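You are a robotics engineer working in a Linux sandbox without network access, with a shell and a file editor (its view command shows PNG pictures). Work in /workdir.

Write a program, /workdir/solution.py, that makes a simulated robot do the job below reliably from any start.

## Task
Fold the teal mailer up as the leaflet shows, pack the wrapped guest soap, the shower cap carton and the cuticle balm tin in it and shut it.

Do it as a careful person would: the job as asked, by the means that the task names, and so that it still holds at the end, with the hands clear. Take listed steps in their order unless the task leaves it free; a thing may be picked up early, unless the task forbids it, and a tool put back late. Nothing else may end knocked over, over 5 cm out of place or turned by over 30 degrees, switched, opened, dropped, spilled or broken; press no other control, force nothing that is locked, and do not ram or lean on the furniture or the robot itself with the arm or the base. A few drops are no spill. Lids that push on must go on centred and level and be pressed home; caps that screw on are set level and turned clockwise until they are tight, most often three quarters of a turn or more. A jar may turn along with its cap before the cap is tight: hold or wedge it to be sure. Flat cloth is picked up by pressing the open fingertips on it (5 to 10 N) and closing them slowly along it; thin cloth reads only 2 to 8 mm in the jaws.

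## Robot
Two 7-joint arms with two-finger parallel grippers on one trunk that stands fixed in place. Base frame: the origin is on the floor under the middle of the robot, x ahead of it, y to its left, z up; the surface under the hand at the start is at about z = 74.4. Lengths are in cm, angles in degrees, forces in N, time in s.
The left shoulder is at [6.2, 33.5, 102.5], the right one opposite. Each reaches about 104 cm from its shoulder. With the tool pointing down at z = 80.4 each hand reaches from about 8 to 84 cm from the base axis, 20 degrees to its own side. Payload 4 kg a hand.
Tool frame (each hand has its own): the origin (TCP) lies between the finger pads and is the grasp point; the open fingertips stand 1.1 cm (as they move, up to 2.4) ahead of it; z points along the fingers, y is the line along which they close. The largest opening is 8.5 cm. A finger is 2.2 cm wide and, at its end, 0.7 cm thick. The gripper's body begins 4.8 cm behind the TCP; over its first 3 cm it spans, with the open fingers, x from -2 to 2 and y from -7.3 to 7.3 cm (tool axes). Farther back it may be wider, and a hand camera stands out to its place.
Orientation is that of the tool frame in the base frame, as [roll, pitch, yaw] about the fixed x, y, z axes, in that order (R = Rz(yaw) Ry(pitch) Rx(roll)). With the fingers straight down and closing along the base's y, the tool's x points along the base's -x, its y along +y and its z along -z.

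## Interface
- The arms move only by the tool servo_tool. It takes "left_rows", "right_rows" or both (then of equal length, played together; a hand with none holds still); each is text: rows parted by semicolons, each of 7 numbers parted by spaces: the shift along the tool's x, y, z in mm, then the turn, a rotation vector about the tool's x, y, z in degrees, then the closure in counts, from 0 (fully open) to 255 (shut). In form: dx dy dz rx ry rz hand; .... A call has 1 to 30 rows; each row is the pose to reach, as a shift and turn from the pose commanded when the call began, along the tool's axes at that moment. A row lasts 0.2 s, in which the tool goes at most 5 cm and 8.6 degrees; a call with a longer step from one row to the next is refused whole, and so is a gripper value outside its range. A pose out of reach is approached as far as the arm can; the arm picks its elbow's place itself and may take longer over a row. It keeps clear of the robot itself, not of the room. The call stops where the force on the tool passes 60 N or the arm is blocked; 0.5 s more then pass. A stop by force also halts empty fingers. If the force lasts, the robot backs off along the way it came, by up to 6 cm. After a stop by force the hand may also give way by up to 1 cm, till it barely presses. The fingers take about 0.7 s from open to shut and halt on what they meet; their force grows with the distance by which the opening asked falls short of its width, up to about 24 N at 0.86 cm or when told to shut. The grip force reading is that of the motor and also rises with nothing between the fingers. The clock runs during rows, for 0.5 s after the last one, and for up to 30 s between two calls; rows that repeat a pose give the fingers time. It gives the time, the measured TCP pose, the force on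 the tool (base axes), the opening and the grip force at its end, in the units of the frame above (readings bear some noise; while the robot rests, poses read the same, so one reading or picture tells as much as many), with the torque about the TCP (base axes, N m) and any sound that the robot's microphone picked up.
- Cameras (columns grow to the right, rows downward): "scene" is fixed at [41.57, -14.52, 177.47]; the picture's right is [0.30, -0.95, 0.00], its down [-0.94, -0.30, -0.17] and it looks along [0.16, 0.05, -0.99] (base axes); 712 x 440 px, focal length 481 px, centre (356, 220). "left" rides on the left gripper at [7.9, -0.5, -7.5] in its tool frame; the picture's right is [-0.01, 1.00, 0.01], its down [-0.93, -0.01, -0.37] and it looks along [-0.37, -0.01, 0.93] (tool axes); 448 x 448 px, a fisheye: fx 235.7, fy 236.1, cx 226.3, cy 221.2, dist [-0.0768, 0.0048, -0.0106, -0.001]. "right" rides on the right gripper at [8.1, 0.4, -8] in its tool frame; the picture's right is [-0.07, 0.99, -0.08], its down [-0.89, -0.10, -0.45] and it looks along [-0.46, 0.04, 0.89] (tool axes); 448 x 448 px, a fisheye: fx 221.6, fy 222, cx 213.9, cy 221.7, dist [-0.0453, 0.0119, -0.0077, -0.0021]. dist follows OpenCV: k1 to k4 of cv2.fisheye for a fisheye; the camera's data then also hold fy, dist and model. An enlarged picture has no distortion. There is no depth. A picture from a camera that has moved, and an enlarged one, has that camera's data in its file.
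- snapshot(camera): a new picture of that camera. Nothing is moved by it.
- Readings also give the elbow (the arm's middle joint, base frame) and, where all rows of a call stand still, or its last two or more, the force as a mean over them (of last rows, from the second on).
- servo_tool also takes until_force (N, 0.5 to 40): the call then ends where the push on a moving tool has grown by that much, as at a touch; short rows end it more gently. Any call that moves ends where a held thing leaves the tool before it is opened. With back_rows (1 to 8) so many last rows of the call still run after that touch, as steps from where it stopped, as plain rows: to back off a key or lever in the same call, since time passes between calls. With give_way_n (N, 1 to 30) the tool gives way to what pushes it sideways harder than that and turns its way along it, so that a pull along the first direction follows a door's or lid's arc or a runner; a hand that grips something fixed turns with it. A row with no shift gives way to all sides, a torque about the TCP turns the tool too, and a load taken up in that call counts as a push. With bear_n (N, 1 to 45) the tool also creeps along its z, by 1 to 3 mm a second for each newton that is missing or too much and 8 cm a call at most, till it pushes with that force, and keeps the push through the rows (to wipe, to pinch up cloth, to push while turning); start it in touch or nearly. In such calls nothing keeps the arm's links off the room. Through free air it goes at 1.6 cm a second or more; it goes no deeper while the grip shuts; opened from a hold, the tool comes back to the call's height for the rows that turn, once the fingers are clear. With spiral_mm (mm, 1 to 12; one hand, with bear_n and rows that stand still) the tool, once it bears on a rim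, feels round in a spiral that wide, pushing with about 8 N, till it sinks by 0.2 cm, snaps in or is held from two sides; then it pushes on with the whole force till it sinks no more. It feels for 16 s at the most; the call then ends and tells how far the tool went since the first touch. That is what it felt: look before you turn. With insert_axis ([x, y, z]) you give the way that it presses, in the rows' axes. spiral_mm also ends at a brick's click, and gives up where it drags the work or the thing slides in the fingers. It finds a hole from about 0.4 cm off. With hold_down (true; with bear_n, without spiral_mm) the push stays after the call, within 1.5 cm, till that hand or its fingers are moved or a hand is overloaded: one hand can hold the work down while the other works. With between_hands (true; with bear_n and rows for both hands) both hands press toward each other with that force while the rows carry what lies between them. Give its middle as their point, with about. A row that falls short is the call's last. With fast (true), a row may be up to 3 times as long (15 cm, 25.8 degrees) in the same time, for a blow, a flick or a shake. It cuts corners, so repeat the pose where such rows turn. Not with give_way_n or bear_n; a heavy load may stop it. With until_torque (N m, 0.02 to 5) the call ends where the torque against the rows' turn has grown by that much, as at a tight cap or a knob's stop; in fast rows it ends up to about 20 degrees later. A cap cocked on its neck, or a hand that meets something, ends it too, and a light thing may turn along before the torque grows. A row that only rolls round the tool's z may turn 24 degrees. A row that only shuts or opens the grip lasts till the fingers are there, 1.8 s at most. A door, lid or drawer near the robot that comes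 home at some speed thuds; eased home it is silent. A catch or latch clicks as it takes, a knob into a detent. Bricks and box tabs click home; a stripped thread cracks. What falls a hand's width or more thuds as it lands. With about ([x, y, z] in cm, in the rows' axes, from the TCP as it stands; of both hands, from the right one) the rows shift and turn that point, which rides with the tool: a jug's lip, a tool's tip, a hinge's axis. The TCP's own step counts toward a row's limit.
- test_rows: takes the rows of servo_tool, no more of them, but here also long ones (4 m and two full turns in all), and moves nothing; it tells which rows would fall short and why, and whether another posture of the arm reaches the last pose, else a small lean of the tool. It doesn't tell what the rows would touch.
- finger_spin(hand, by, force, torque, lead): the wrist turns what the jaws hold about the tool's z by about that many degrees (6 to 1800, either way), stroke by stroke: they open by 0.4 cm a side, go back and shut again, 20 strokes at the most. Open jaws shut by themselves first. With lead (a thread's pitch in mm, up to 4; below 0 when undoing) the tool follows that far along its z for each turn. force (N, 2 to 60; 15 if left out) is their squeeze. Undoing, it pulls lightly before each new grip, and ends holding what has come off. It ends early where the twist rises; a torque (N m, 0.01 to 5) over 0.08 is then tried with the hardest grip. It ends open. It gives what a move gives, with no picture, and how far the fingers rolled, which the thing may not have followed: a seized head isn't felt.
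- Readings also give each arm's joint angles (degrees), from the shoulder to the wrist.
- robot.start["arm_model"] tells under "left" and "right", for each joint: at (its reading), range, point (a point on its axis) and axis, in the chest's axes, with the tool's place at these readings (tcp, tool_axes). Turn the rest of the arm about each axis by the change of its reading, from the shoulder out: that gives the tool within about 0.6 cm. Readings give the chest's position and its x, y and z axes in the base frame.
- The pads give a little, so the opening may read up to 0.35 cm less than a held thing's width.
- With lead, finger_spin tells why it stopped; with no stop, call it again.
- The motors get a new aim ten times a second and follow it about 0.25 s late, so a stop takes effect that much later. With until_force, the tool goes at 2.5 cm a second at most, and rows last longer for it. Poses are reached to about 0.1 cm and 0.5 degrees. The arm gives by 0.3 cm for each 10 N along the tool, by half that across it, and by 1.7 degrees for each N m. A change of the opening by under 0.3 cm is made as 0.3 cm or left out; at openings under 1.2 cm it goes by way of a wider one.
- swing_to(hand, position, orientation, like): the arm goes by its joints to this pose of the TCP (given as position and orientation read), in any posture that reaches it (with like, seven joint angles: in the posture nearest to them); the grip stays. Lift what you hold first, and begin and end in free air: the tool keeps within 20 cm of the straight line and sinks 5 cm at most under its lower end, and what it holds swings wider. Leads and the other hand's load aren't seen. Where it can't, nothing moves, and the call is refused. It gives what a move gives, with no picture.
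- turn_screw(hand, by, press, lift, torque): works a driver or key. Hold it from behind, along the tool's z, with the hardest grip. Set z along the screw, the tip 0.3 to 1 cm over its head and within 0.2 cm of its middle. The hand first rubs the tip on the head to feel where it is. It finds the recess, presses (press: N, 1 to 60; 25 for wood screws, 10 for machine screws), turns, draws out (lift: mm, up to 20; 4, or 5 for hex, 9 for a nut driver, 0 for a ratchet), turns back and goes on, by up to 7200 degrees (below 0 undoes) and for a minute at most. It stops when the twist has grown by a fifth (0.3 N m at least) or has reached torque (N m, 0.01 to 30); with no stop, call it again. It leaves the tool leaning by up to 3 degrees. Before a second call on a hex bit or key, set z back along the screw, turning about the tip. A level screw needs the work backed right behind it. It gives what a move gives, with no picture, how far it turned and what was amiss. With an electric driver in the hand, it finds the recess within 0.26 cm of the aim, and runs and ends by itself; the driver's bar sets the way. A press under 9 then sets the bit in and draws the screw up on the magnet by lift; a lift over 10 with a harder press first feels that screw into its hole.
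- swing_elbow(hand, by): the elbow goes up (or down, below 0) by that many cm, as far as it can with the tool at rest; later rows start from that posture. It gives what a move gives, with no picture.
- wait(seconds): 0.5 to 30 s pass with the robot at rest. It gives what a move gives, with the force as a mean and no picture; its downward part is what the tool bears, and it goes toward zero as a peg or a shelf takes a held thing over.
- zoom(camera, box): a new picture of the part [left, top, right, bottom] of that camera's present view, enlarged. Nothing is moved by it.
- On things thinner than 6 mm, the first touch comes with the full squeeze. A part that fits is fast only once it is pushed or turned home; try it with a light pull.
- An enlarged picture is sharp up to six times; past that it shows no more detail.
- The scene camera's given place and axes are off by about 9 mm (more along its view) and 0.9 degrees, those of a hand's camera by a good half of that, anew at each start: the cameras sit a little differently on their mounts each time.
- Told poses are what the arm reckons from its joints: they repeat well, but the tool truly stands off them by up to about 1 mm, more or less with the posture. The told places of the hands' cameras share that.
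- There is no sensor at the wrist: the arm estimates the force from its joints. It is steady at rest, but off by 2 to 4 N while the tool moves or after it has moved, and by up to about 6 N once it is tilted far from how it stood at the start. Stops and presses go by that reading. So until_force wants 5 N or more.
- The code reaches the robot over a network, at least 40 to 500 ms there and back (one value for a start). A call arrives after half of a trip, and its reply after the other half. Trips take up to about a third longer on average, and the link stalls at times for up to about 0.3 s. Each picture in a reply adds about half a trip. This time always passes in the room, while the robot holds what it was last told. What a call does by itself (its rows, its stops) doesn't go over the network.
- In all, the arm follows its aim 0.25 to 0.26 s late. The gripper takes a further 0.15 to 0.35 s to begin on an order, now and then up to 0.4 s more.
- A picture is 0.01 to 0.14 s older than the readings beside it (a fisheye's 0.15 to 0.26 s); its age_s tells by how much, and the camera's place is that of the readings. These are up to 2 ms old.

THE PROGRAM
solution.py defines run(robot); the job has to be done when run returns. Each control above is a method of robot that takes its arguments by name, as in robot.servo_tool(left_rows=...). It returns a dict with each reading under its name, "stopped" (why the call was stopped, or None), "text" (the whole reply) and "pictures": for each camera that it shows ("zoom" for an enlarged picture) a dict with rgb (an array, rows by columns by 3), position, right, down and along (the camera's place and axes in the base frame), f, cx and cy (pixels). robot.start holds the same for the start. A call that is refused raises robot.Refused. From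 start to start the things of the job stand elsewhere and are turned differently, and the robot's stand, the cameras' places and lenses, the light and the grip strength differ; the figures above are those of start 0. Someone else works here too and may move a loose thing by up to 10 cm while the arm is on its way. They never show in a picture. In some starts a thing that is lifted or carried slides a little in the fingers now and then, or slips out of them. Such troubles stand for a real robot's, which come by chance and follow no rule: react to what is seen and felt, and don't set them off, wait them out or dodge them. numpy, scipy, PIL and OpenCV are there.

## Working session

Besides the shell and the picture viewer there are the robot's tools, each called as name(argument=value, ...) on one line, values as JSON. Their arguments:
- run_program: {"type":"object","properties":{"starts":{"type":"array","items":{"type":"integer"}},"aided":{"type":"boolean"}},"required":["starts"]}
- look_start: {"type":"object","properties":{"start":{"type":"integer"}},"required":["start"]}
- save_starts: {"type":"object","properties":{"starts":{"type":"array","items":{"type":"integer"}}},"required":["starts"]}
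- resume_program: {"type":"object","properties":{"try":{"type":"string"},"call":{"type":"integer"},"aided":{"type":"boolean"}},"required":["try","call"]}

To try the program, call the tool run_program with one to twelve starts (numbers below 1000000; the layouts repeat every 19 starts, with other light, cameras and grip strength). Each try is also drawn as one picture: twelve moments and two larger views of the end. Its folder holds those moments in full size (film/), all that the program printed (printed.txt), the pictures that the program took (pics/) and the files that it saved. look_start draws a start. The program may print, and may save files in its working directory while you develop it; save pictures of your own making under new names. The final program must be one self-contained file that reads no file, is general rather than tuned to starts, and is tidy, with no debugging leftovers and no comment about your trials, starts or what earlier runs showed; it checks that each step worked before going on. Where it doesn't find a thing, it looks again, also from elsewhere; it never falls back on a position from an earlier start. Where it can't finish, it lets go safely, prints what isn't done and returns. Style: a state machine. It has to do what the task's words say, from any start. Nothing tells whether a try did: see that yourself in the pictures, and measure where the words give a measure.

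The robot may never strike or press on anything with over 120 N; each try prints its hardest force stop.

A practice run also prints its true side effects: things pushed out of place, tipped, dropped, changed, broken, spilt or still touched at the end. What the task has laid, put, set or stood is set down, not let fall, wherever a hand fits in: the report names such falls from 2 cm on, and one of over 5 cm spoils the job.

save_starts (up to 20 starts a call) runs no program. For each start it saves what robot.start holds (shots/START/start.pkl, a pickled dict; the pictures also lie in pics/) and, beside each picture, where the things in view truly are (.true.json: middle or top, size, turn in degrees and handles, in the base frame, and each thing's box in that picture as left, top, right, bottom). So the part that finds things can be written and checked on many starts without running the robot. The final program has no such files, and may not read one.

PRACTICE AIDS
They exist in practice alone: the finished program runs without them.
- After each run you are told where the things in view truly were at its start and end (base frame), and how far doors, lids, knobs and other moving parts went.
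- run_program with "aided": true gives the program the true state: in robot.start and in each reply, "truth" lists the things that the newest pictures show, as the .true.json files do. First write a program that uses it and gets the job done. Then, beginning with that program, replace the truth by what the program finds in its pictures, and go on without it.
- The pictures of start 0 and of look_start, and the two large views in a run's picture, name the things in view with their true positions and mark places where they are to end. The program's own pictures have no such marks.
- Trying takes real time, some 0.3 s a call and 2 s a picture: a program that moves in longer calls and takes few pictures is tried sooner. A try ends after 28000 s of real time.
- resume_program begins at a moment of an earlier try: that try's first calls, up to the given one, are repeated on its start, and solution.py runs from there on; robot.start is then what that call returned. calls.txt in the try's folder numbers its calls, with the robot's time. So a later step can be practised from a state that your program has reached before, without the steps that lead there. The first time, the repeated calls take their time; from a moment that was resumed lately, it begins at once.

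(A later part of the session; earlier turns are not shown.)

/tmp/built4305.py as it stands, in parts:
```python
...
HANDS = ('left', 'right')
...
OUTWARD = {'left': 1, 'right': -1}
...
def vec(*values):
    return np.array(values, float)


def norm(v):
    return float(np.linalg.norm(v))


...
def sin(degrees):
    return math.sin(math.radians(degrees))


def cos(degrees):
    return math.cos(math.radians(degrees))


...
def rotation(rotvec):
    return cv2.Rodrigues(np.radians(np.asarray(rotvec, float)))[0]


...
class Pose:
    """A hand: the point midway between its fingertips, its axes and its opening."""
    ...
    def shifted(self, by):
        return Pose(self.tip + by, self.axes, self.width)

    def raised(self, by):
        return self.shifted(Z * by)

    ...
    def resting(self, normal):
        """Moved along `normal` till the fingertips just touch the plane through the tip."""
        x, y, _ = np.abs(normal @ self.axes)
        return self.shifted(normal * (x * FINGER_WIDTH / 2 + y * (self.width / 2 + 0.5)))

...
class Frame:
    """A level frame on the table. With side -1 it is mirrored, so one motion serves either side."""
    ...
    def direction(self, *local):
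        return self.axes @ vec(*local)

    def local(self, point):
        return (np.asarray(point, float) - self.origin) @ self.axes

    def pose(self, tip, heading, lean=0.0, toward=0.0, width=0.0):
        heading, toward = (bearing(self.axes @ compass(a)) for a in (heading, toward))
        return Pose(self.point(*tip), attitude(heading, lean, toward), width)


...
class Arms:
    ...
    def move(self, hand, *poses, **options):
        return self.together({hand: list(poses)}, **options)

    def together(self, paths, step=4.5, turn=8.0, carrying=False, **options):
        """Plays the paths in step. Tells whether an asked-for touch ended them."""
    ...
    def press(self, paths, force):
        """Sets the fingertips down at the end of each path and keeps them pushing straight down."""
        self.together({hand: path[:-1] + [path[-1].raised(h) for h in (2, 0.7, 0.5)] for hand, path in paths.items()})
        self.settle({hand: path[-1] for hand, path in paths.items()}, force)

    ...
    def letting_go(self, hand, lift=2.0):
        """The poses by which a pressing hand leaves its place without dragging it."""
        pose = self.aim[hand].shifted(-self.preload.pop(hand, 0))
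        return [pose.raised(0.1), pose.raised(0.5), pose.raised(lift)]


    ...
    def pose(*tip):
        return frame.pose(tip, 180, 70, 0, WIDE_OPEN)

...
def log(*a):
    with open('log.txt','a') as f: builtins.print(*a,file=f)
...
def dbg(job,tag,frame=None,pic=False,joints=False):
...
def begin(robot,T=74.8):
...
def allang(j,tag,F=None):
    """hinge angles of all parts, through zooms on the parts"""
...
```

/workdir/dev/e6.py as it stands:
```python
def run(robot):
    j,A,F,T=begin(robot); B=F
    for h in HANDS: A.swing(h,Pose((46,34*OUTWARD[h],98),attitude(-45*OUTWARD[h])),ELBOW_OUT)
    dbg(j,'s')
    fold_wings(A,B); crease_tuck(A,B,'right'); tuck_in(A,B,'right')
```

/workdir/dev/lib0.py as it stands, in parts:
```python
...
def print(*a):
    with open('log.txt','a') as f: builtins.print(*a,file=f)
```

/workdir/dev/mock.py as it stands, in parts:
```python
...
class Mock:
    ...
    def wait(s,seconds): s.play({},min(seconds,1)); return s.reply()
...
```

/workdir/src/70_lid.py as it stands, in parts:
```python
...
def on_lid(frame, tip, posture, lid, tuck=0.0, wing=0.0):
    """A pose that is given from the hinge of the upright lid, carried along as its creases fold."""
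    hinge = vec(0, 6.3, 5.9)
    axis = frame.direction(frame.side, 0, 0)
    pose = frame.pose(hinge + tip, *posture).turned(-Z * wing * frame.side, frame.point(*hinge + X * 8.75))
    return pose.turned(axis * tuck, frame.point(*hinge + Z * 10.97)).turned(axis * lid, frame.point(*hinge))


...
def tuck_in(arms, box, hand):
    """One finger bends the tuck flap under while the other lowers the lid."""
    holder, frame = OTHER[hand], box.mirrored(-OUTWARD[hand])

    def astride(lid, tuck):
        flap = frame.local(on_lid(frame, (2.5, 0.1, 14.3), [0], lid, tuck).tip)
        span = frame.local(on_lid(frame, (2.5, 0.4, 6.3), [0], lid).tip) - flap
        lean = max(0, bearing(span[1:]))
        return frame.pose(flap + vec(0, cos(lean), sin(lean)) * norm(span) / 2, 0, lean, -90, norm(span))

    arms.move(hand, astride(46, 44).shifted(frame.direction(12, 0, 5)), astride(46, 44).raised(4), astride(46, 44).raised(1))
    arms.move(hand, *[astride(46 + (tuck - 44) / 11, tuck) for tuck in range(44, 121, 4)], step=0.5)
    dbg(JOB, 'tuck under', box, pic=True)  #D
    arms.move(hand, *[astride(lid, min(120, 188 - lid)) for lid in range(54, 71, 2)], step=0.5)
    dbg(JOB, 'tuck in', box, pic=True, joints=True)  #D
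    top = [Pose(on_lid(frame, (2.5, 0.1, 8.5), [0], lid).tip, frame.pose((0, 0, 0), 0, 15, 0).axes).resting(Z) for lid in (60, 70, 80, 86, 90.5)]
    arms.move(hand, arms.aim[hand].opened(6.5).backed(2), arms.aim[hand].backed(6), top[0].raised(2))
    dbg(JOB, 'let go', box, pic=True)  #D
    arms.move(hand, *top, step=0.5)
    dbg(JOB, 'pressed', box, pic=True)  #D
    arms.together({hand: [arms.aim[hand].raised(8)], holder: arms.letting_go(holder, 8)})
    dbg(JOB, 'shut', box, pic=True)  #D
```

```bash
cd /workdir && dev/L | dev/F | cut -c1-230; dev/P zoom "" "3:"
```

```text
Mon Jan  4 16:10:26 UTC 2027
ready #9 t=216 |l[-34. -11. 23.2] F[ 0 -1 -2] w3.0 |r[ 34. -11. 23.2] F[ 0 -1 0] w2.5 |M[-0.1 0.1 0.1] 0 0 llw=3
wings taken #11 t=221 |l[-11.7 6.6 12.9] F[ 2 -1 -1] w0.2 |r[11.8 6.6 12.9] F[ 0 -2 0] w0.2 |M[-0.1 0. 0.1] 0 0 llw=-1 l=4
wings in #13 t=228 |l[-8.4 -0.8 8.9] F[-2 0 2] w0.2[ 54 37 15 123 121 25 -170] |r[ 8.5 -0.8 8.8] F[ 2 -2 -1] w0.2[ 86 56 70 124 60 -23 -121] |M[0.2 0.9 0.3] 1 1 llw=97 l=45 rlw=99
released #14 t=231 |l[-8.2 -0.9 8.9] F[ 1 -2 1] w0.2 |r[16.4 -0.8 8.9] F[ 0 -2 -2] w1.5 |M[0.4 0.7 0.2] 1 1 llw=97 l=45 rlw=88
tuck taken #18 t=252 |l[-8.3 -0.9 8.9] F[ 2 -1 3] w0.2[ 54 36 15 123 121 24 -169] |r[ 5.5 -3.4 15.5] F[-4 1 -3] w0.2[-19 60 -17 106 -81 70 28] |M[0.4 0.8 0.3] 1 1 fw=83 llw=97 l=45 rlw=88 tf=-2
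released #19 t=254 |l[-16.3 -0.9 8.8] F[ 0 -1 1] w1.5 |r[ 5.5 -3.3 15.6] F[-4 2 -2] w0.2 |M[0.3 0.5 0.1] 0 0 llw=88 l=42 rlw=88 tf=1
rim #24 t=272 |l[-10.2 0.1 5.7] F[ 0 -2 8] w5.1 |r[ 5.5 -3.3 15.5] F[-4 3 -2] w0.2 |M[0.2 0.5 0.1] 0 0 fw=83 llw=88 l=42 rlw=88 tf=1
tuck bent #26 t=278 |l[-10.3 0.2 5.7] F[0 1 7] w5.1[ 1 46 -21 88 -4 43 77] |r[ 5.5 -2.9 12. ] F[-5 1 -1] w0.2[-23 78 -23 98 -77 76 126] |M[0.3 1. 0.3] 1 1 llw=88 l=49 rlw=88 tf=87
tuck free #28 t=282 |l[-10.1 0.1 5.6] F[2 0 7] w5.1 |r[11.5 -5.6 13.2] F[-3 3 -2] w2.5 |M[0.4 0.8 0.2] 0 0 llw=88 l=43 rlw=88
tuck under #33 t=298 |l[-10.1 0.1 5.6] F[ 1 -1 7] w5.1 |r[ 2.6 -0.9 9.6] F[ 0 -2 1] w4.5 |M[0.4 0.8 0.1] 1 0 fw=83 llw=88 l=51 rlw=88 tf=115
tuck in #35 t=301 |l[-10.1 0.1 5.6] F[ 2 -1 6] w5.1[ 1 46 -21 88 -4 43 77] |r[ 2.5 -1.6 7.4] F[-1 -3 -1] w4.8[ 62 40 31 103 -8 20 -123] |M[0.4 0.8 0.1] 1 0 fw=83 llw=88 l=66 rlw=88 tf=112
let go #37 t=304 |l[-10.2 0.2 5.6] F[ 0 -1 6] w5.1 |r[ 2.6 -1.1 12.6] F[ 0 -4 1] w0.0 |M[0.5 1.3 0.1] 3 0 fw=83 llw=88 l=61 rlw=88 tf=65
pressed #39 t=307 |l[-10.3 0.2 5.5] F[-1 0 6] w5.1 |r[ 2.6 -2.2 6.4] F[ 0 -1 5] w0.0 |M[0.5 2.1 0.1] 7 0 fw=83 llw=89 l=94 rlw=89 tf=5
shut #41 t=309 |l[-10.3 0.1 13.7] F[ 1 -1 -2] w5.0 |r[ 2.5 -2.2 14.2] F[-1 0 -2] w0.0 |M[0.5 1.9 0.1] 7 0 fw=83 llw=88 l=65 rlw=88 tf=29
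end #47 t=321 |l[-34. -11. 23.2] F[ 0 -1 -1] w5.0 |r[ 34. -11. 23.2] F[-1 -1 0] w0.0 |M[0.5 1.9 0.1] 7 0 llw=88 rlw=88 tf=29
['/workdir/runs/033_start17/pics/117_zoom.png', '/workdir/runs/033_start17/pics/120_zoom.png', '/workdir/runs/033_start17/pics/126_zoom.png', '/workdir/runs/033_start17/pics/136_zoom.png', '/workdir/runs/033_start17/pics/138_zoom.png', '/workdir/runs/033_start17/pics/144_zoom.png', '/workdir/runs/033_start17/pics/146_zoom.png', '/workdir/runs/033_start17/pics/149_zoom.png', '/workdir/runs/033_start17/pics/151_zoom.png', '/workdir/runs/033_start17/pics/153_zoom.png', '/workdir/runs/033_start17/pics/159_zoom.png', '/workdir/runs/033_start17/pics/160_zoom.png']
```

```bash
cd /workdir && python3 - <<'E'
s=open('src/70_lid.py').read()
i=s.index("    top = [Pose(on_lid"); j=s.index("    dbg(JOB, 'pressed'")
s=s[:i]+'''
    def pressing(lid, lean, width):
        top = frame.local(on_lid(frame, (2.5, 0.3, 6.3), [0], lid).tip)
        return frame.pose(top - vec(0, cos(lean), sin(lean)) * width / 2, 0, lean, -90, width)

    arms.move(hand, pressing(73, 28, 4.9), pressing(76, 15, 5.2), pressing(79, 0, 5.8), step=0.5)
    dbg(JOB, 'half', box, pic=True)  #D
    arms.move(hand, pressing(81, -12, 6), pressing(86, -14, 6), pressing(92, -14, 6), step=0.5)
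    allang(JOB, 'down')  #D
'''+s[j:]
open('src/70_lid.py','w').write(s)
E
N=8 dev/M e6.py "quiet=1,items=0,muc=.2,box=(57,0,-90),sets={'ear':89,' wall':90,'front wall':86,'back wall':86}" | dev/F | cut -c1-200 | tail -7
cat > dev/e7.py <<'E'
def run(robot):
    j,A,F,T=begin(robot); j.box=B=Frame((57,0,T),-90)
    A.aim['left']=A.aim['left'].raised(-.4)
    tuck_in(A,B,'right')
    A.reading=robot.wait(seconds=10)
    allang(j,'end')
E
dev/B e7.py; sed -n 106,111p runs/033_start17/calls.txt
```

```text
tuck free |M[0.1 1. 0.1] 0 0 bw=92 fw=87 llw=89 l=46 rlw=88 tf=46  >> l.pad0/lwt:5 l.pad1/lwt:6 r.pad0/tf:24 r.pad1/tf:24
tuck under |M[0.1 1. 0.1] 0 0 bw=83 fw=87 llw=89 l=62 rlw=88 tf=102  >> l.pad0/lwt:5 l.pad1/lwt:6 r.pad0/tf:2 r.pad1/lid:2
tuck in |M[0.1 1. 0.1] 0 0 bw=83 fw=87 llw=89 l=78 rlw=88 tf=98  >> l.pad0/lwt:5 l.pad1/lwt:5 lbe/lwt:2 r.pad0/tf:2
half |M[0.1 1. 0.1] 0 0 bw=85 fw=83 llw=89 l=83 rlw=88 tf=89  >> l.pad0/lwt:5 l.pad1/lwt:5 lbe/lwt:2 r.pad0/tf:1 r.pad1/lid:1
down |M[0.1 1. 0.1] 0 0 bw=86 fw=84 llw=88 l=95 rlw=88 tf=84  >> l.pad0/lwt:5 l.pad1/lwt:5 lbe/low:2 r.pad1/lid:1
pressed |M[0.1 1. 0.1] 0 0 bw=86 fw=84 llw=88 l=95 rlw=88 tf=84
shut |M[0.2 1. 0.1] 0 0 bw=87 fw=83 llw=88 l=94 rlw=88 tf=85  >> l.cam/r.plug:21 l.pad0/lwt:4 l.pad1/lwt:5
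106 281.7 s zoom
107 284.5 s servo_tool
108 288.3 s swing_to
109 293.1 s servo_tool
110 298.0 s servo_tool
111 298.1 s zoom
```

```bash
cd /workdir && python3 - <<'E'
s=open('src/70_lid.py').read()
s=s.replace("arms.together({hand: [arms.aim[hand].raised(8)], holder: arms.letting_go(holder, 8)})","arms.move(holder, *arms.letting_go(holder), arms.aim[holder].shifted(frame.direction(-10, 0, 8)))\n    arms.move(hand, arms.aim[hand].raised(8))")
open('src/70_lid.py','w').write(s)
E
dev/B e7.py
```

```text
(no output)
```

resume_program(try="033_start17", call=108, aided=true)

```text
start 17: the program ran to its end; ended at 324 s after 18 calls; force stops 0; side effects: none; picture: runs/034_start17/film.png
truly, at the start (base frame, cm): teal mailer middle [51.9, 2.8, 74.9], turned -97.0 degrees; wrapped guest soap middle [64.2, -23.4, 75.7], turned -145.0 degrees; teal mailer inside top [52.3, 2.8, 75.0], turned -97.0 degrees; shower cap carton middle [40.5, -25.9, 75.7], turned -27.0 degrees; cuticle balm tin middle [47.4, 33.3, 75.6], turned -134.0 degrees; teal mailer right inner wall middle [49.7, -15.8, 74.9], turned to 0.0 degrees (shut 90.0, open 0.0); teal mailer right wall top middle [50.1, -12.7, 74.9], turned to 0.0 degrees (shut 90.0, open 0.0); teal mailer right outer wall middle [50.4, -9.6, 74.9], turned to -0.0 degrees (shut 90.0, open 0.0); teal mailer left front ear middle [45.1, 15.5, 74.9], turned to -0.0 degrees (shut 90.0, open 0.0); teal mailer right back ear middle [58.8, -9.9, 74.9], turned to 0.0 degrees (shut 90.0, open 0.0); teal mailer right front ear middle [42.3, -7.9, 74.9], turned to -0.0 degrees (shut 90.0, open 0.0); teal mailer left outer wall middle [53.4, 15.2, 74.9], turned to -0.0 degrees (shut 90.0, open 0.0);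 teal mailer left wall top middle [53.8, 18.3, 74.9], turned to 0.0 degrees (shut 90.0, open 0.0); teal mailer front wall middle [43.5, 3.8, 74.9], turned to 0.0 degrees (shut 90.0, open 0.0); teal mailer left inner wall middle [54.2, 21.4, 74.9], turned to 0.0 degrees (shut 90.0, open 0.0); teal mailer right lid wing middle [67.6, -10.1, 74.9], turned to 0.0 degrees (shut 90.0, open 0.0)
truly, at the end (base frame, cm): teal mailer middle [57.6, -0.4, 74.9], turned -90.0 degrees; wrapped guest soap middle [64.2, -23.4, 75.7], turned -145.0 degrees; shower cap carton middle [40.5, -25.9, 75.7], turned -27.0 degrees; cuticle balm tin middle [44.5, 36.0, 75.6], turned -167.0 degrees; teal mailer lid middle [57.6, -0.4, 80.6], turned to 89.7 degrees (shut 90.0, open 0.0); teal mailer right wall top middle [57.7, -9.7, 80.8], turned to 80.9 degrees (shut 90.0, open 0.0); teal mailer tuck flap middle [52.2, -0.4, 77.9], turned to 89.6 degrees (shut 90.0, open 0.0); teal mailer front wall middle [51.7, -0.4, 77.8], turned to 83.4 degrees (shut 90.0, open 0.0); teal mailer right lid wing middle [57.5, -9.1, 78.5], turned to 88.9 degrees (shut 90.0, open 0.0); teal mailer left wall top middle [57.6, 9.0, 80.8], turned to 80.6 degrees (shut 90.0, open 0.0); teal mailer right front ear middle [54.2, -9.7, 77.9], turned to 89.8 degrees (shut 90.0, open 0.0); teal mailer right inner wall middle [57.7, -9.4, 78.0], turned to 98.4 degrees (shut 90.0, open 0.0); teal mailer right outer wall middle [57.7, -10.0, 77.8], turned to 89.6 degrees (shut 90.0, open 0.0); teal mailer back wall middle [63.2, -0.3, 77.8], turned to 91.3 degrees (shut 90.0, open 0.0); teal mailer right back ear middle [60.8, -9.7, 77.6], turned to 89.5 degrees (shut 90.0, open 0.0); teal mailer left outer wall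 middle [57.6, 9.2, 77.8], turned to 89.6 degrees (shut 90.0, open 0.0)
truly, parts that move: teal mailer right inner wall turns from 90 (shut) to 0 (open) degrees: 0 at the start, 0 to 100.6 on the way, 98.4 at the end; teal mailer right wall top turns from 90 (shut) to 0 (open) degrees: 0 at the start, 0 to 80.9 on the way, 80.9 at the end; teal mailer right outer wall turns from 90 (shut) to 0 (open) degrees: -0 at the start, -0 to 89.6 on the way, 89.6 at the end; teal mailer left front ear turns from 90 (shut) to 0 (open) degrees: -0 at the start, -0 to 90 on the way, 89.9 at the end; teal mailer right back ear turns from 90 (shut) to 0 (open) degrees: 0 at the start, 0 to 89.6 on the way, 89.5 at the end; teal mailer right front ear turns from 90 (shut) to 0 (open) degrees: -0 at the start, -0 to 89.8 on the way, 89.8 at the end; teal mailer left outer wall turns from 90 (shut) to 0 (open) degrees: -0 at the start, -0 to 89.7 on the way, 89.6 at the end; teal mailer left wall top turns from 90 (shut) to 0 (open) degrees: 0 at the start, 0 to 80.6 on the way, 80.6 at the end
```

```bash
cd /workdir && dev/L | dev/F | cut -c1-230; dev/P zoom "" "-3:" >/dev/null
```

```text
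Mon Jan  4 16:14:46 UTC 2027
tuck under #4 t=302 |l[-10.1 0.1 5.6] F[1 0 6] w5.1 |r[ 2.5 -0.8 9.6] F[-1 -3 1] w4.5 |M[0.4 0.7 0.1] 0 0 fw=83 llw=88 l=52 rlw=88 tf=114
tuck in #6 t=304 |l[-10.1 0.1 5.6] F[1 0 6] w5.1[ 1 46 -21 88 -4 43 77] |r[ 2.5 -1.6 7.5] F[-1 -2 -1] w4.6[ 62 40 32 103 -8 20 -123] |M[0.4 0.7 0.1] 0 0 fw=83 llw=88 l=66 rlw=88 tf=115
half #8 t=306 |l[-10.1 0.1 5.6] F[1 0 6] w5.1 |r[ 2.5 -2.7 7.5] F[ 0 -2 3] w5.8 |M[0.4 0.6 0.1] 0 0 fw=83 llw=89 l=74 rlw=89 tf=98
down #11 t=309 |l[-10.1 0.1 5.6] F[1 0 6] w5.1 |r[ 2.5 -2.9 6.7] F[ 0 -1 1] w6.1 |M[0.4 0.6 0.1] 0 0 fw=83 llw=89 l=90 rlw=89 tf=90
pressed #12 t=309 |l[-10.1 0.1 5.6] F[1 0 6] w5.1 |r[ 2.5 -2.9 6.7] F[ 0 -1 1] w6.1 |M[0.4 0.6 0.1] 0 0 fw=83 llw=89 l=90 rlw=89 tf=90
shut #15 t=312 |l[-20.1 0. 13.2] F[ 1 -1 -2] w5.0 |r[ 2.5 -2.9 14.7] F[ 0 -2 -1] w6.1 |M[0.4 0.6 0.1] 0 0 bw=91 fw=83 l=90 rlw=89 tf=90
end #17 t=323 |l[-20.1 0. 13.2] F[ 1 -1 -2] w5.0 |r[ 2.5 -2.9 14.7] F[ 0 -2 0] w6.1 |M[0.4 0.6 0.1] 0 0 bw=91 fw=83 l=90 rlw=89 tf=90
```

View /workdir/dev/v.png

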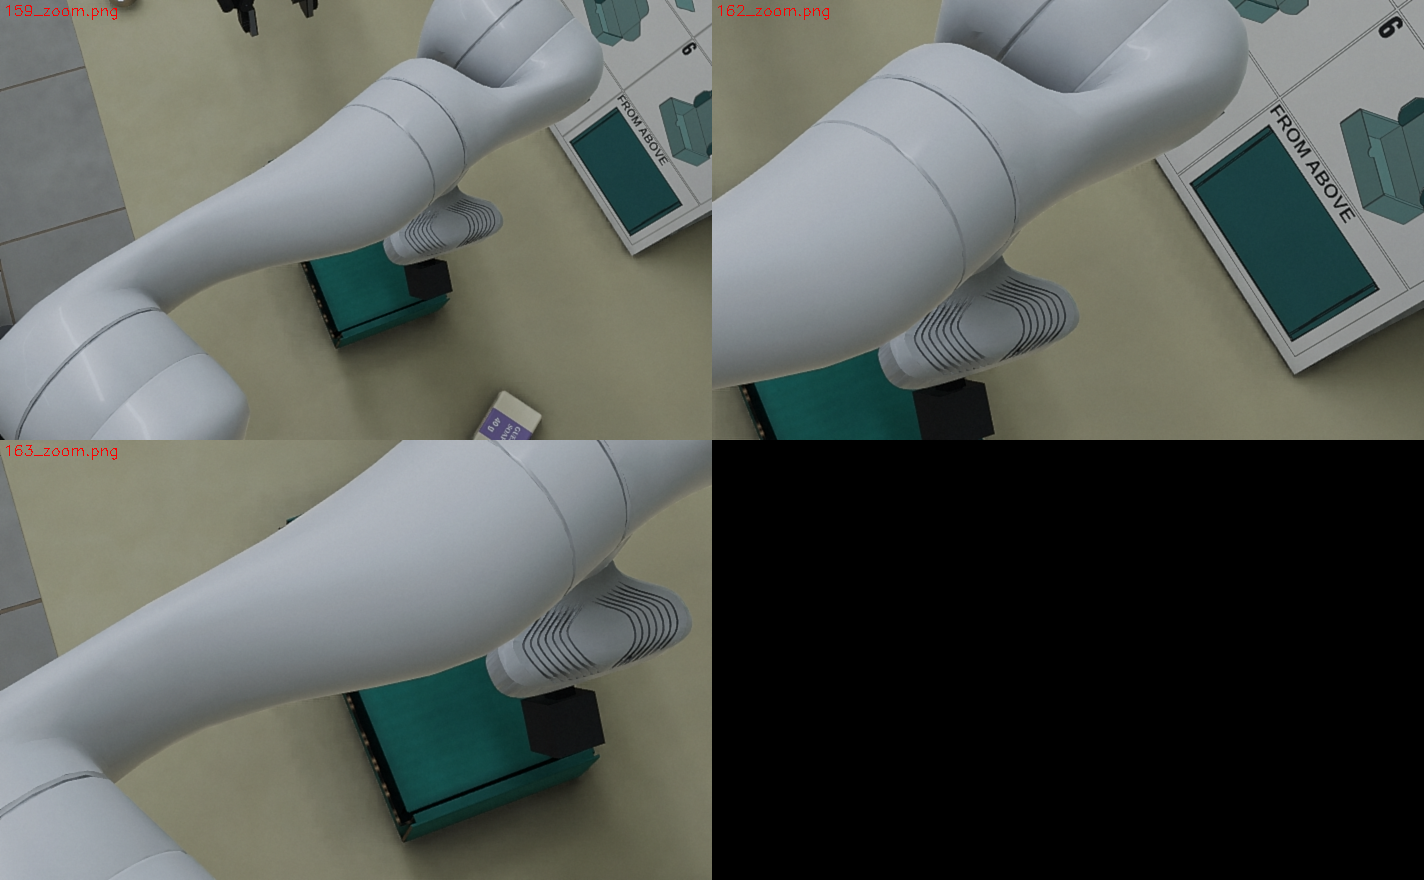

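```bash
cd /workdir && tail -2 runs/034_start17/calls.txt; cat > dev/e7.py <<'E'
def run(robot):
    j,A,F,T=begin(robot); j.box=B=Frame((57.6,-.4,T),-90)
    A.press({'right':[B.pose((2.5,-3.5,5.9),0,15,0).resting(Z)]},15); allang(j,'edge'); log(list(A.reading.keys())[-8:],'click' in A.heard)
    P=lambda v,z:B.pose((-4,v,z),90,35,-150)
    A.move('left',B.pose((-20,-12,12),90,35,-150),P(-11,4.5),P(-8,4.5)); A.move('left',P(-6.5,4.5),step=.3); allang(j,'pushed'); log('click' in A.heard)
    A.move('left',P(-11,4.5),B.pose((-20,-12,12),90,35,-150)); A.move('right',*A.letting_go('right',8),B.pose((25,0,20),0,15,0)); allang(j,'end')
    A.move('right',B.pose((2,-2,10),0,15,0)); A.press({'right':[B.pose((2,-2,5.9),0,15,0).resting(Z)]},8)
    A.move('right',A.aim['right'].shifted(B.direction(0,.8,0)),step=.2); allang(j,'dragged')
    A.move('right',*A.letting_go('right',8),B.pose((25,0,20),0,15,0)); allang(j,'end')
E
dev/B e7.py
```

```text
125 323.3 s zoom
126 323.5 s zoom
```

resume_program(try="034_start17", call=124, aided=true)

```text
start 17: the program ran to its end; ended at 353 s after 25 calls; force stops 0; side effects: none; picture: runs/035_start17/film.png
truly, at the start (base frame, cm): teal mailer middle [51.9, 2.8, 74.9], turned -97.0 degrees; wrapped guest soap middle [64.2, -23.4, 75.7], turned -145.0 degrees; teal mailer inside top [52.3, 2.8, 75.0], turned -97.0 degrees; shower cap carton middle [40.5, -25.9, 75.7], turned -27.0 degrees; cuticle balm tin middle [47.4, 33.3, 75.6], turned -134.0 degrees; teal mailer right inner wall middle [49.7, -15.8, 74.9], turned to 0.0 degrees (shut 90.0, open 0.0); teal mailer right wall top middle [50.1, -12.7, 74.9], turned to 0.0 degrees (shut 90.0, open 0.0); teal mailer right outer wall middle [50.4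, -9.6, 74.9], turned to -0.0 degrees (shut 90.0, open 0.0); teal mailer left front ear middle [45.1, 15.5, 74.9], turned to -0.0 degrees (shut 90.0, open 0.0); teal mailer right back ear middle [58.8, -9.9, 74.9], turned to 0.0 degrees (shut 90.0, open 0.0); teal mailer right front ear middle [42.3, -7.9, 74.9], turned to -0.0 degrees (shut 90.0, open 0.0); teal mailer left outer wall middle [53.4, 15.2, 74.9], turned to -0.0 degrees (shut 90.0, open 0.0); teal mailer left wall top middle [53.8, 18.3, 74.9], turned to 0.0 degrees (shut 90.0, open 0.0); teal mailer front wall middle [43.5, 3.8, 74.9], turned to 0.0 degrees (shut 90.0, open 0.0); teal mailer left inner wall middle [54.2, 21.4, 74.9], turned to 0.0 degrees (shut 90.0, open 0.0); teal mailer right lid wing middle [67.6, -10.1, 74.9], turned to 0.0 degrees (shut 90.0, open 0.0)
truly, at the end (base frame, cm): teal mailer middle [57.7, -0.3, 74.9], turned -90.0 degrees; wrapped guest soap middle [64.2, -23.4, 75.7], turned -145.0 degrees; shower cap carton middle [40.5, -25.9, 75.7], turned -27.0 degrees; teal mailer left front ear middle [54.2, 9.0, 77.9], turned to 89.6 degrees (shut 90.0, open 0.0); teal mailer left wall top middle [57.7, 9.0, 80.8], turned to 80.6 degrees (shut 90.0, open 0.0); teal mailer left outer wall middle [57.7, 9.3, 77.8], turned to 89.5 degrees (shut 90.0, open 0.0); teal mailer left inner wall middle [57.7, 8.7, 78.0], turned to 98.6 degrees (shut 90.0, open 0.0); teal mailer left lid wing middle [58.4, 8.4, 78.3], turned to 89.0 degrees (shut 90.0, open 0.0); teal mailer left back ear middle [61.1, 9.0, 77.9], turned to 89.5 degrees (shut 90.0, open 0.0); teal mailer right wall top middle [57.7, -9.7, 80.8], turned to 81.8 degrees (shut 90.0, open 0.0); teal mailer front wall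 middle [51.8, -0.4, 77.8], turned to 83.3 degrees (shut 90.0, open 0.0); teal mailer right outer wall middle [57.7, -9.9, 77.8], turned to 89.5 degrees (shut 90.0, open 0.0); teal mailer tuck flap middle [52.7, -0.4, 77.7], turned to 79.9 degrees (shut 90.0, open 0.0); teal mailer right lid wing middle [58.4, -9.1, 78.3], turned to 89.0 degrees (shut 90.0, open 0.0); teal mailer right inner wall middle [57.7, -9.4, 78.0], turned to 97.5 degrees (shut 90.0, open 0.0); teal mailer right front ear middle [54.3, -9.7, 77.9], turned to 89.7 degrees (shut 90.0, open 0.0)
truly, parts that move: teal mailer right inner wall turns from 90 (shut) to 0 (open) degrees: 0 at the start, 0 to 97.9 on the way, 97.5 at the end; teal mailer right wall top turns from 90 (shut) to 0 (open) degrees: 0 at the start, 0 to 81.8 on the way, 81.8 at the end; teal mailer right outer wall turns from 90 (shut) to 0 (open) degrees: -0 at the start, -0 to 89.6 on the way, 89.5 at the end; teal mailer left front ear turns from 90 (shut) to 0 (open) degrees: -0 at the start, -0 to 89.9 on the way, 89.6 at the end; teal mailer right back ear turns from 90 (shut) to 0 (open) degrees: 0 at the start, 0 to 0 on the way, 0 at the end; teal mailer right front ear turns from 90 (shut) to 0 (open) degrees: -0 at the start, -0 to 89.8 on the way, 89.7 at the end; teal mailer left outer wall turns from 90 (shut) to 0 (open) degrees: -0 at the start, -0 to 89.6 on the way, 89.5 at the end; teal mailer left wall top turns from 90 (shut) to 0 (open) degrees: 0 at the start, 0 to 80.6 on the way, 80.6 at the end
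```

```bash
cd /workdir && dev/L | dev/F | cut -c1-230
```

```text
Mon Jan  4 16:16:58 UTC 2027
edge #6 t=327 |l[-20.5 -0.6 13.2] F[ 1 -1 -1] w5.0 |r[ 2.4 -3.4 5.9] F[-1 -1 11] w0.0 |M[0. 0.1 0.1] 0 0 bw=90 fw=83 llw=89 l=92 rlw=89 tf=87
['right_grip_force', 'right_joint angles', 'right_elbow', "right joints allow a turn about the tool's z of", 'chest position', 'chest axes', 'truth', 'pictures'] False
pushed #10 t=334 |l[-4. -6.7 4.5] F[ 0 -5 -2] w0.0 |r[ 2.4 -3.3 5.9] F[-1 -1 11] w0.0 |M[-0.1 0.1 0.1] 0 0 bw=90 fw=89 llw=89 l=93 rlw=89 tf=87
False
end #14 t=340 |l[-20.1 -12. 12. ] F[ 1 -2 -1] w0.0 |r[24.9 0. 20. ] F[-1 0 0] w0.0 |M[0. 0. 0.1] 0 0 bw=90 fw=83 llw=89 l=93 rlw=89 tf=87
dragged #22 t=349 |l[-20. -12. 12.] F[ 1 -2 -1] w0.0 |r[ 2. -1.4 5.9] F[ 0 -3 5] w0.0 |M[-0.1 0. 0.1] 0 0 bw=83 fw=83 llw=89 l=99 rlw=89 tf=80
end #25 t=353 |l[-20. -12. 12.] F[ 1 -1 -1] w0.0 |r[25. 0. 19.9] F[-1 0 -1] w0.0 |M[-0.1 0.1 0.1] 0 0 fw=83 llw=89 l=99 rlw=89 tf=80
```

View /workdir/dev/all0.png

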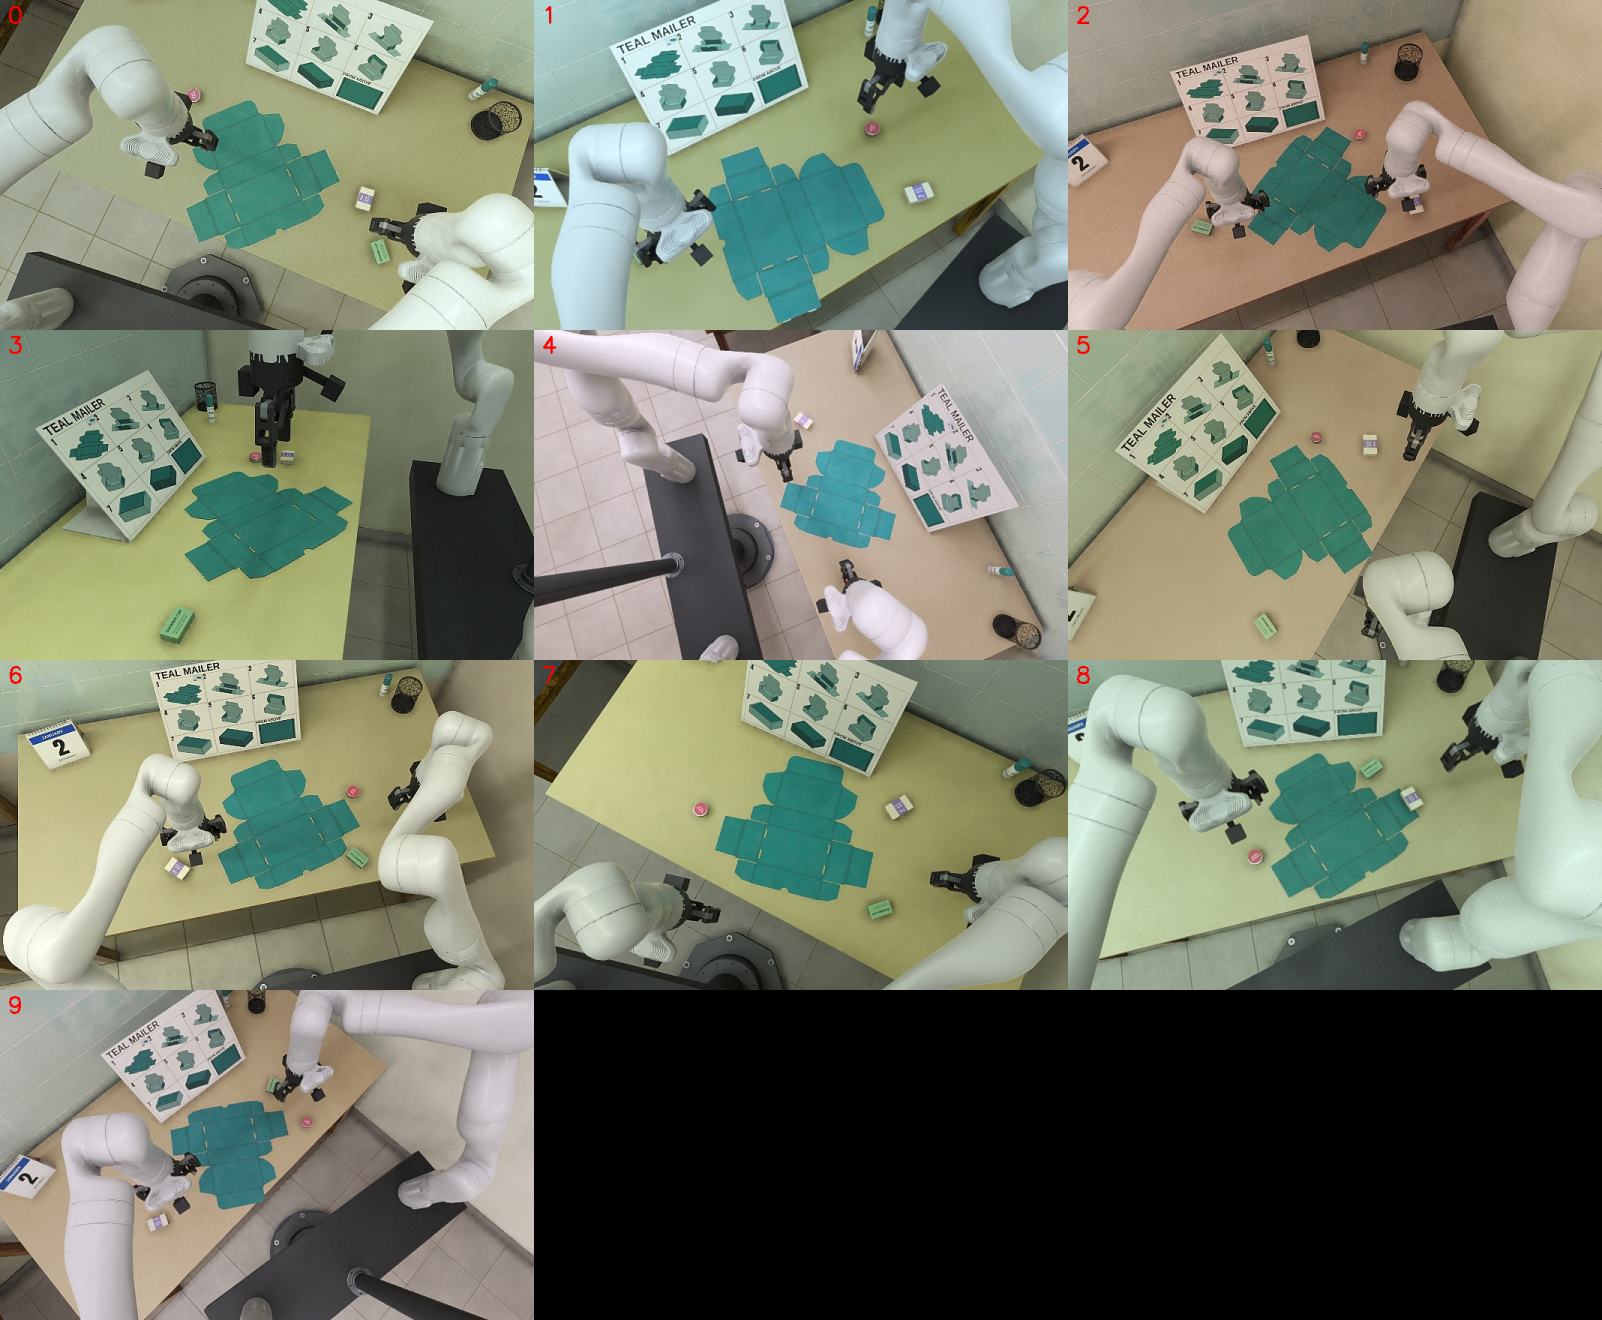

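save_starts(starts=[19,20,21,22,23,24,25,26,27,28,29,30,31,32,33,34,35,36,37])

```text
shots/19: start.pkl, pics/000_scene.true.json, pics/000_right.true.json, pics/000_left.true.json
shots/20: start.pkl, pics/000_scene.true.json, pics/000_right.true.json, pics/000_left.true.json
shots/21: start.pkl, pics/000_scene.true.json, pics/000_right.true.json, pics/000_left.true.json
shots/22: start.pkl, pics/000_scene.true.json, pics/000_right.true.json, pics/000_left.true.json
shots/23: start.pkl, pics/000_scene.true.json, pics/000_right.true.json, pics/000_left.true.json
shots/24: start.pkl, pics/000_scene.true.json, pics/000_right.true.json, pics/000_left.true.json
shots/25: start.pkl, pics/000_scene.true.json, pics/000_right.true.json, pics/000_left.true.json
shots/26: start.pkl, pics/000_scene.true.json, pics/000_right.true.json, pics/000_left.true.json
shots/27: start.pkl, pics/000_scene.true.json, pics/000_right.true.json, pics/000_left.true.json
shots/28: start.pkl, pics/000_scene.true.json, pics/000_right.true.json, pics/000_left.true.json
shots/29: start.pkl, pics/000_scene.true.json, pics/000_right.true.json, pics/000_left.true.json
shots/30: start.pkl, pics/000_scene.true.json, pics/000_right.true.json, pics/000_left.true.json
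shots/31: start.pkl, pics/000_scene.true.json, pics/000_right.true.json, pics/000_left.true.json
shots/32: start.pkl, pics/000_scene.true.json, pics/000_right.true.json, pics/000_left.true.json
shots/33: start.pkl, pics/000_scene.true.json, pics/000_right.true.json, pics/000_left.true.json
shots/34: start.pkl, pics/000_scene.true.json, pics/000_right.true.json, pics/000_left.true.json
shots/35: start.pkl, pics/000_scene.true.json, pics/000_right.true.json, pics/000_left.true.json
shots/36: start.pkl, pics/000_scene.true.json, pics/000_right.true.json, pics/000_left.true.json
shots/37: start.pkl, pics/000_scene.true.json, pics/000_right.true.json, pics/000_left.true.json
```

```bash
cd /workdir && cat > /tmp/c.py <<'E'
import json,pickle,numpy as np,cv2
N=['wrapped guest soap','shower cap carton','cuticle balm tin']
def th(s): return {t['name']:t for c in('left','right','scene') for t in json.load(open(f'shots/{s}/pics/000_{c}.true.json'))['things']}
for s in range(19):
    a,b=th(s),th(s+19); m=a['teal mailer']
    print(s,[round(x) for x in m['centre'][:2]],round(m['yaw']),'T %.1f'%m['foot_top_z'][0],*[tuple(round(x) for x in (a.get(n) or b.get(n))['centre'][:2]) if n in a or n in b else None for n in N],'diff',max(np.abs(np.r_[a[n]['centre'],a[n]['size']]-np.r_[b[n]['centre'],b[n]['size']]).max() for n in N+['teal mailer'] if n in a and n in b).round(1),np.round(pickle.load(open(f'shots/{s}/start.pkl','rb'))['pictures']['scene']['position']).astype(int),np.round(pickle.load(open(f'shots/{s+19}/start.pkl','rb'))['pictures']['scene']['position']).astype(int))
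print({k:v for k,v in pickle.load(open('shots/3/start.pkl','rb'))['pictures']['left'].items() if k!='rgb'})
rows=[]
for n in N:
    t=[]
    for s in range(38):
        for c in ('left','right'):
            for x in json.load(open(f'shots/{s}/pics/000_{c}.true.json'))['things']:
                if x['name']==n:
                    l,u,r,d=x['box']; im=cv2.imread(f'shots/{s}/pics/000_{c}.png'); t.append(cv2.getRectSubPix(im,(50,50),((l+r)/2,(u+d)/2)))
    t=(t*3)[:44]; rows+=[np.hstack(t[:22]),np.hstack(t[22:])]
cv2.imwrite('dev/v.png',np.vstack(rows))
E
python3 /tmp/c.py | tr -s ' '
```

```text
0 [51, -11] -49 T 74.4 (58, -39) (45, -46) (72, 17) diff 0.1 [ 42 -15 177] [ 44 -6 177]
1 [52, -6] 156 T 73.7 (32, -37) (67, 18) (52, -43) diff 0.0 [ 21 13 173] [ 14 0 174]
2 [68, -2] 133 T 73.0 (53, -35) (60, 31) (81, -24) diff 0.0 [ 10 1 206] [ 27 21 209]
3 [49, -3] -126 T 74.9 (54, -36) (58, 29) (63, -33) diff 0.0 [ 30 67 133] [ 33 2 174]
4 [58, 2] -34 T 73.1 (56, 40) (61, -30) (54, -23) diff 0.0 [ 41 -6 175] [ 13 5 205]
5 [61, -23] -35 T 75.0 (54, -48) (61, 14) (71, -44) diff 0.0 [ 44 7 173] [ 45 -45 174]
6 [56, -7] -78 T 73.5 (54, 27) (46, -25) (67, -30) diff 0.0 [ 13 9 203] [ 48 -4 176]
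7 [57, -16] -91 T 74.0 (76, -42) (46, -42) (62, 12) diff 0.0 [ 43 -20 176] [ 47 6 172]
8 [37, -28] -84 T 74.1 (40, -50) (53, -44) (44, -4) diff 0.0 [ 18 -16 172] [ 32 -17 175]
9 [62, 7] 66 T 73.5 (48, 44) (68, -17) (48, -19) diff 0.0 [ 24 18 174] [ 13 76 138]
10 [53, -24] -118 T 74.1 (53, -58) (68, -48) (62, 14) diff 0.0 [ 36 -1 181] [ 52 58 142]
11 [54, 19] -167 T 73.6 (67, -11) (60, -23) (44, 49) diff 0.0 [ 42 -5 180] [ 44 -18 176]
12 [45, -14] -63 T 74.3 (54, -43) (66, 22) (32, -33) diff 0.0 [ 35 5 180] [ -2 -13 208]
13 [45, 8] 107 T 73.8 (58, -26) (65, -23) (58, 26) diff 0.0 [ 37 11 172] [ 35 6 173]
14 [63, -6] 99 T 73.1 (70, -31) (36, -32) (44, 24) diff 0.0 [ 31 -11 176] [ 15 6 170]
15 [59, -15] 66 T 74.7 (69, -44) (63, 22) (41, -34) diff 0.1 [ 32 -15 178] [ 33 -3 179]
16 [45, -16] -101 T 74.6 (54, -45) (75, 9) (48, -49) diff 0.0 [ 18 -6 173] [ 25 -2 175]
17 [52, 3] -97 T 74.8 (64, -23) (40, -26) (47, 33) diff 0.0 [ 38 -21 173] [ 26 -15 208]
18 [61, -19] -25 T 74.3 (52, 15) (52, -39) (66, -45) diff 0.0 [ 42 -22 182] [ 48 -15 183]
{'position': array([ 36.45, 13.05, 112.23]), 'right': array([0.0124, 0.9999, 0.0012]), 'down': array([ 0.8893, -0.0115, 0.4571]), 'along': array([ 0.4571, -0.0046, -0.8894]), 'f': 226.2, 'cx': 219.0, 'cy': 223.2, 'fy': 226.6, 'dist': array([-0.0622, 0.0092, -0.0116, -0.0017]), 'model': 'fisheye', 'age_s': 0.242}Traceback (most recent call last):
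  File "/tmp/c.py", line 15, in <module>
    l,u,r,d=x['box']; im=cv2.imread(f'shots/{s}/pics/000_{c}.png'); t.append(cv2.getRectSubPix(im,(50,50),((l+r)/2,(u+d)/2)))
            ~^^^^^^^
KeyError: 'box'
```

View /workdir/dev/v.png

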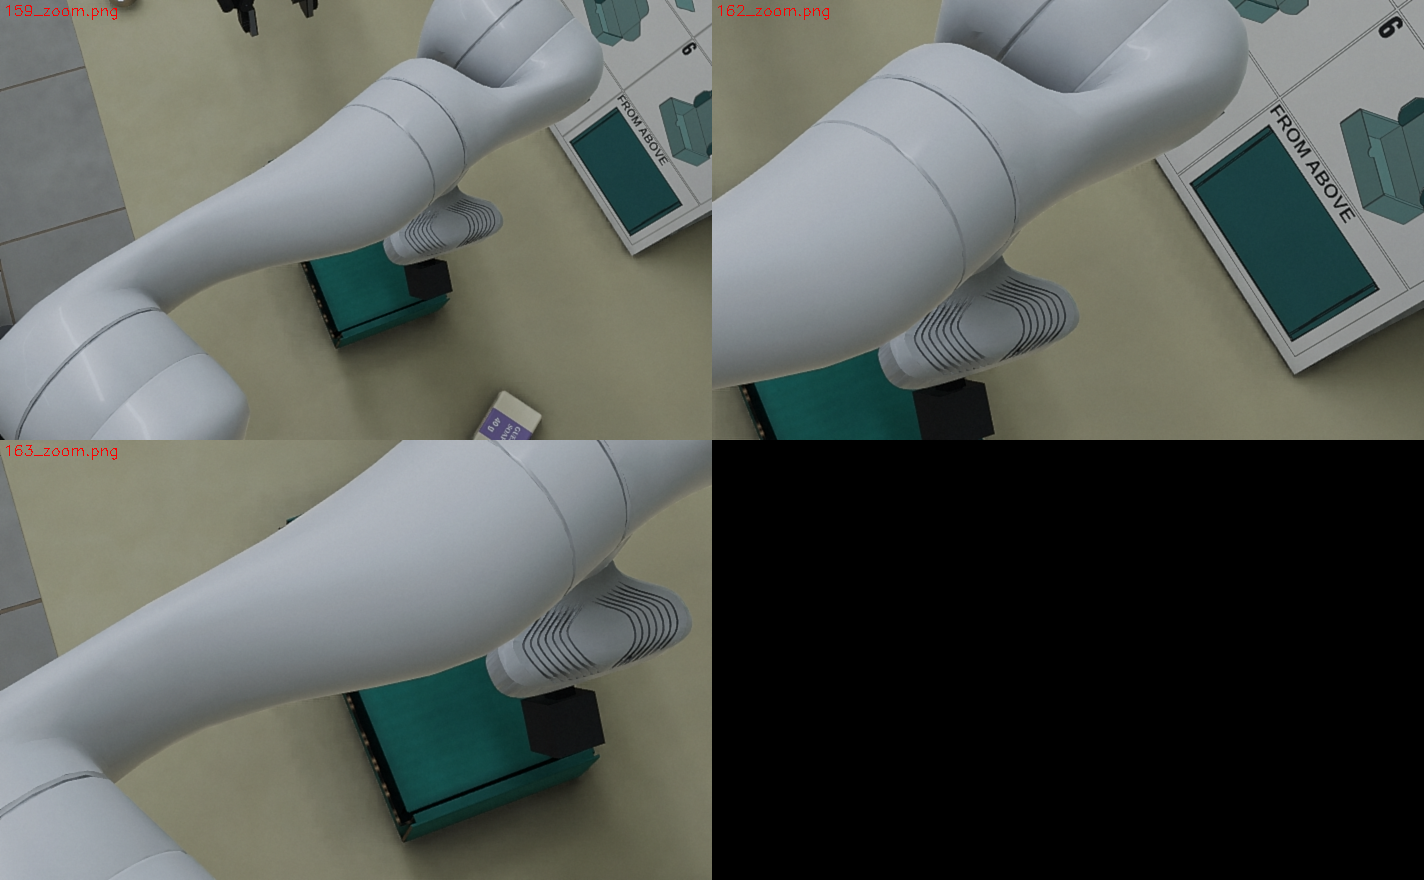

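```bash
cd /workdir && cat > src/20_mailer.py <<'E'


# ---------------------------------------------------------------- the mailer
# Its frame: u to the right, v toward the lid, z up from the table, from the middle of its base.
# A shape gives the angle of each crease, by the name of the panel that the crease carries.

CARD = 0.2


def rectangle(u0, u1, v0, v1):
    return [(u0, v0), (u1, v0), (u1, v1), (u0, v1)]


def cut_of_blank():
    """For each panel: the panel it hangs on, a point of the crease, the crease's axis, the outline."""
    panels = {
        'base': (None, (0, 0), X, rectangle(-9.58, 9.58, -5.6, 5.6)),
        'front': ('base', (0, -5.6), -X, rectangle(-9.33, 9.33, -11.4, -5.6)),
        'back': ('base', (0, 5.6), X, rectangle(-9.33, 9.33, 5.6, 11.39)),
        'lid': ('back', (0, 11.39), X, rectangle(-8.75, 8.75, 11.39, 22.36)),
        'tuck': ('lid', (0, 22.36), X, [(-8.3, 22.36), (8.3, 22.36), (8.3, 25.5), (7.7, 26.9),
                                        (6.3, 27.5), (-6.3, 27.5), (-7.7, 26.9), (-8.3, 25.5)])}
    ear = np.array([(9.33, 5.85), (14.3, 5.85), (14.7, 6.25), (14.7, 9.7), (12.1, 11.05), (9.33, 11.2)])
    wing = [(8.75, 11.68), (10.5, 12.2), (12.2, 13.76), (13.75, 16.1), (13.8, 20.05), (8.75, 21.85)]
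    for side in HANDS:
        s = -OUTWARD[side]
        for name, parent, outline in (
                ('front ear', 'front', ear * (1, -1)), ('back ear', 'back', ear), ('wing', 'lid', wing),
                ('outer', 'base', rectangle(9.58, 15.38, -5.6, 5.6)),
                ('top', side + ' outer', rectangle(15.38, 15.87, -5.3, 5.3)),
                ('inner', side + ' top', [(15.87, -5.3), (21.5, -5), (21.5, 5), (15.87, 5.3)])):
            panels[side + ' ' + name] = (parent, (s * outline[0][0], 0), -s * Y, np.array(outline) * (s, 1))
    return {name: (parent, vec(*crease, CARD / 2), axis, dotted(outline))
            for name, (parent, crease, axis, outline) in panels.items()}


def dotted(outline):
    corners = np.column_stack([outline, np.full(len(outline), CARD / 2)])
    return np.vstack([np.linspace(a, b, math.ceil(norm(b - a) / 1.2), endpoint=False)
                      for a, b in zip(corners, np.roll(corners, -1, 0))])


def on_side(side, **angles):
    return {side + ' ' + name.replace('_', ' '): angle for name, angle in angles.items()}


PANELS = cut_of_blank()
ROLLED = dict(front_ear=90, back_ear=90, outer=90, top=80, inner=100)
OPEN_BOX = {'front': 84, 'back': 84, **on_side('left', **ROLLED), **on_side('right', **ROLLED)}
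SHUT_BOX = {**OPEN_BOX, 'back': 89, 'lid': 91, 'tuck': 89, 'left wing': 90, 'right wing': 90}


def outlines(box, shape):
    """The dotted outline of every panel, in the base frame."""
    placed, result = {None: (box.axes, box.origin)}, []
    for name, (parent, crease, axis, dots) in PANELS.items():
        axes, origin = placed[parent]
        folded = axes @ rotation(axis * shape.get(name, 0))
        placed[name] = folded, origin + (axes - folded) @ crease
        result.append(dots @ folded.T + placed[name][1])
    return result
E
cat > /tmp/c.py <<'E'
import json,pickle,numpy as np,cv2
N=['wrapped guest soap','shower cap carton','cuticle balm tin']
x=json.load(open(f'shots/0/pics/000_scene.true.json'))['things'][0]; key=[k for k in x if 'box' in k or 'pic' in k][0]
rows=[]
for n in N:
    t=[]
    for s in range(38):
        for c in ('left','right'):
            for x in json.load(open(f'shots/{s}/pics/000_{c}.true.json'))['things']:
                if x['name']==n and x.get(key):
                    l,u,r,d=x[key]; im=cv2.imread(f'shots/{s}/pics/000_{c}.png'); t.append(cv2.getRectSubPix(im,(50,50),((l+r)/2,(u+d)/2)))
    t=(t*3)[:44]; rows+=[np.hstack(t[:22]),np.hstack(t[22:])]
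cv2.imwrite('dev/v.png',np.vstack(rows)); print(key)
E
python3 /tmp/c.py
```

```text
box
```

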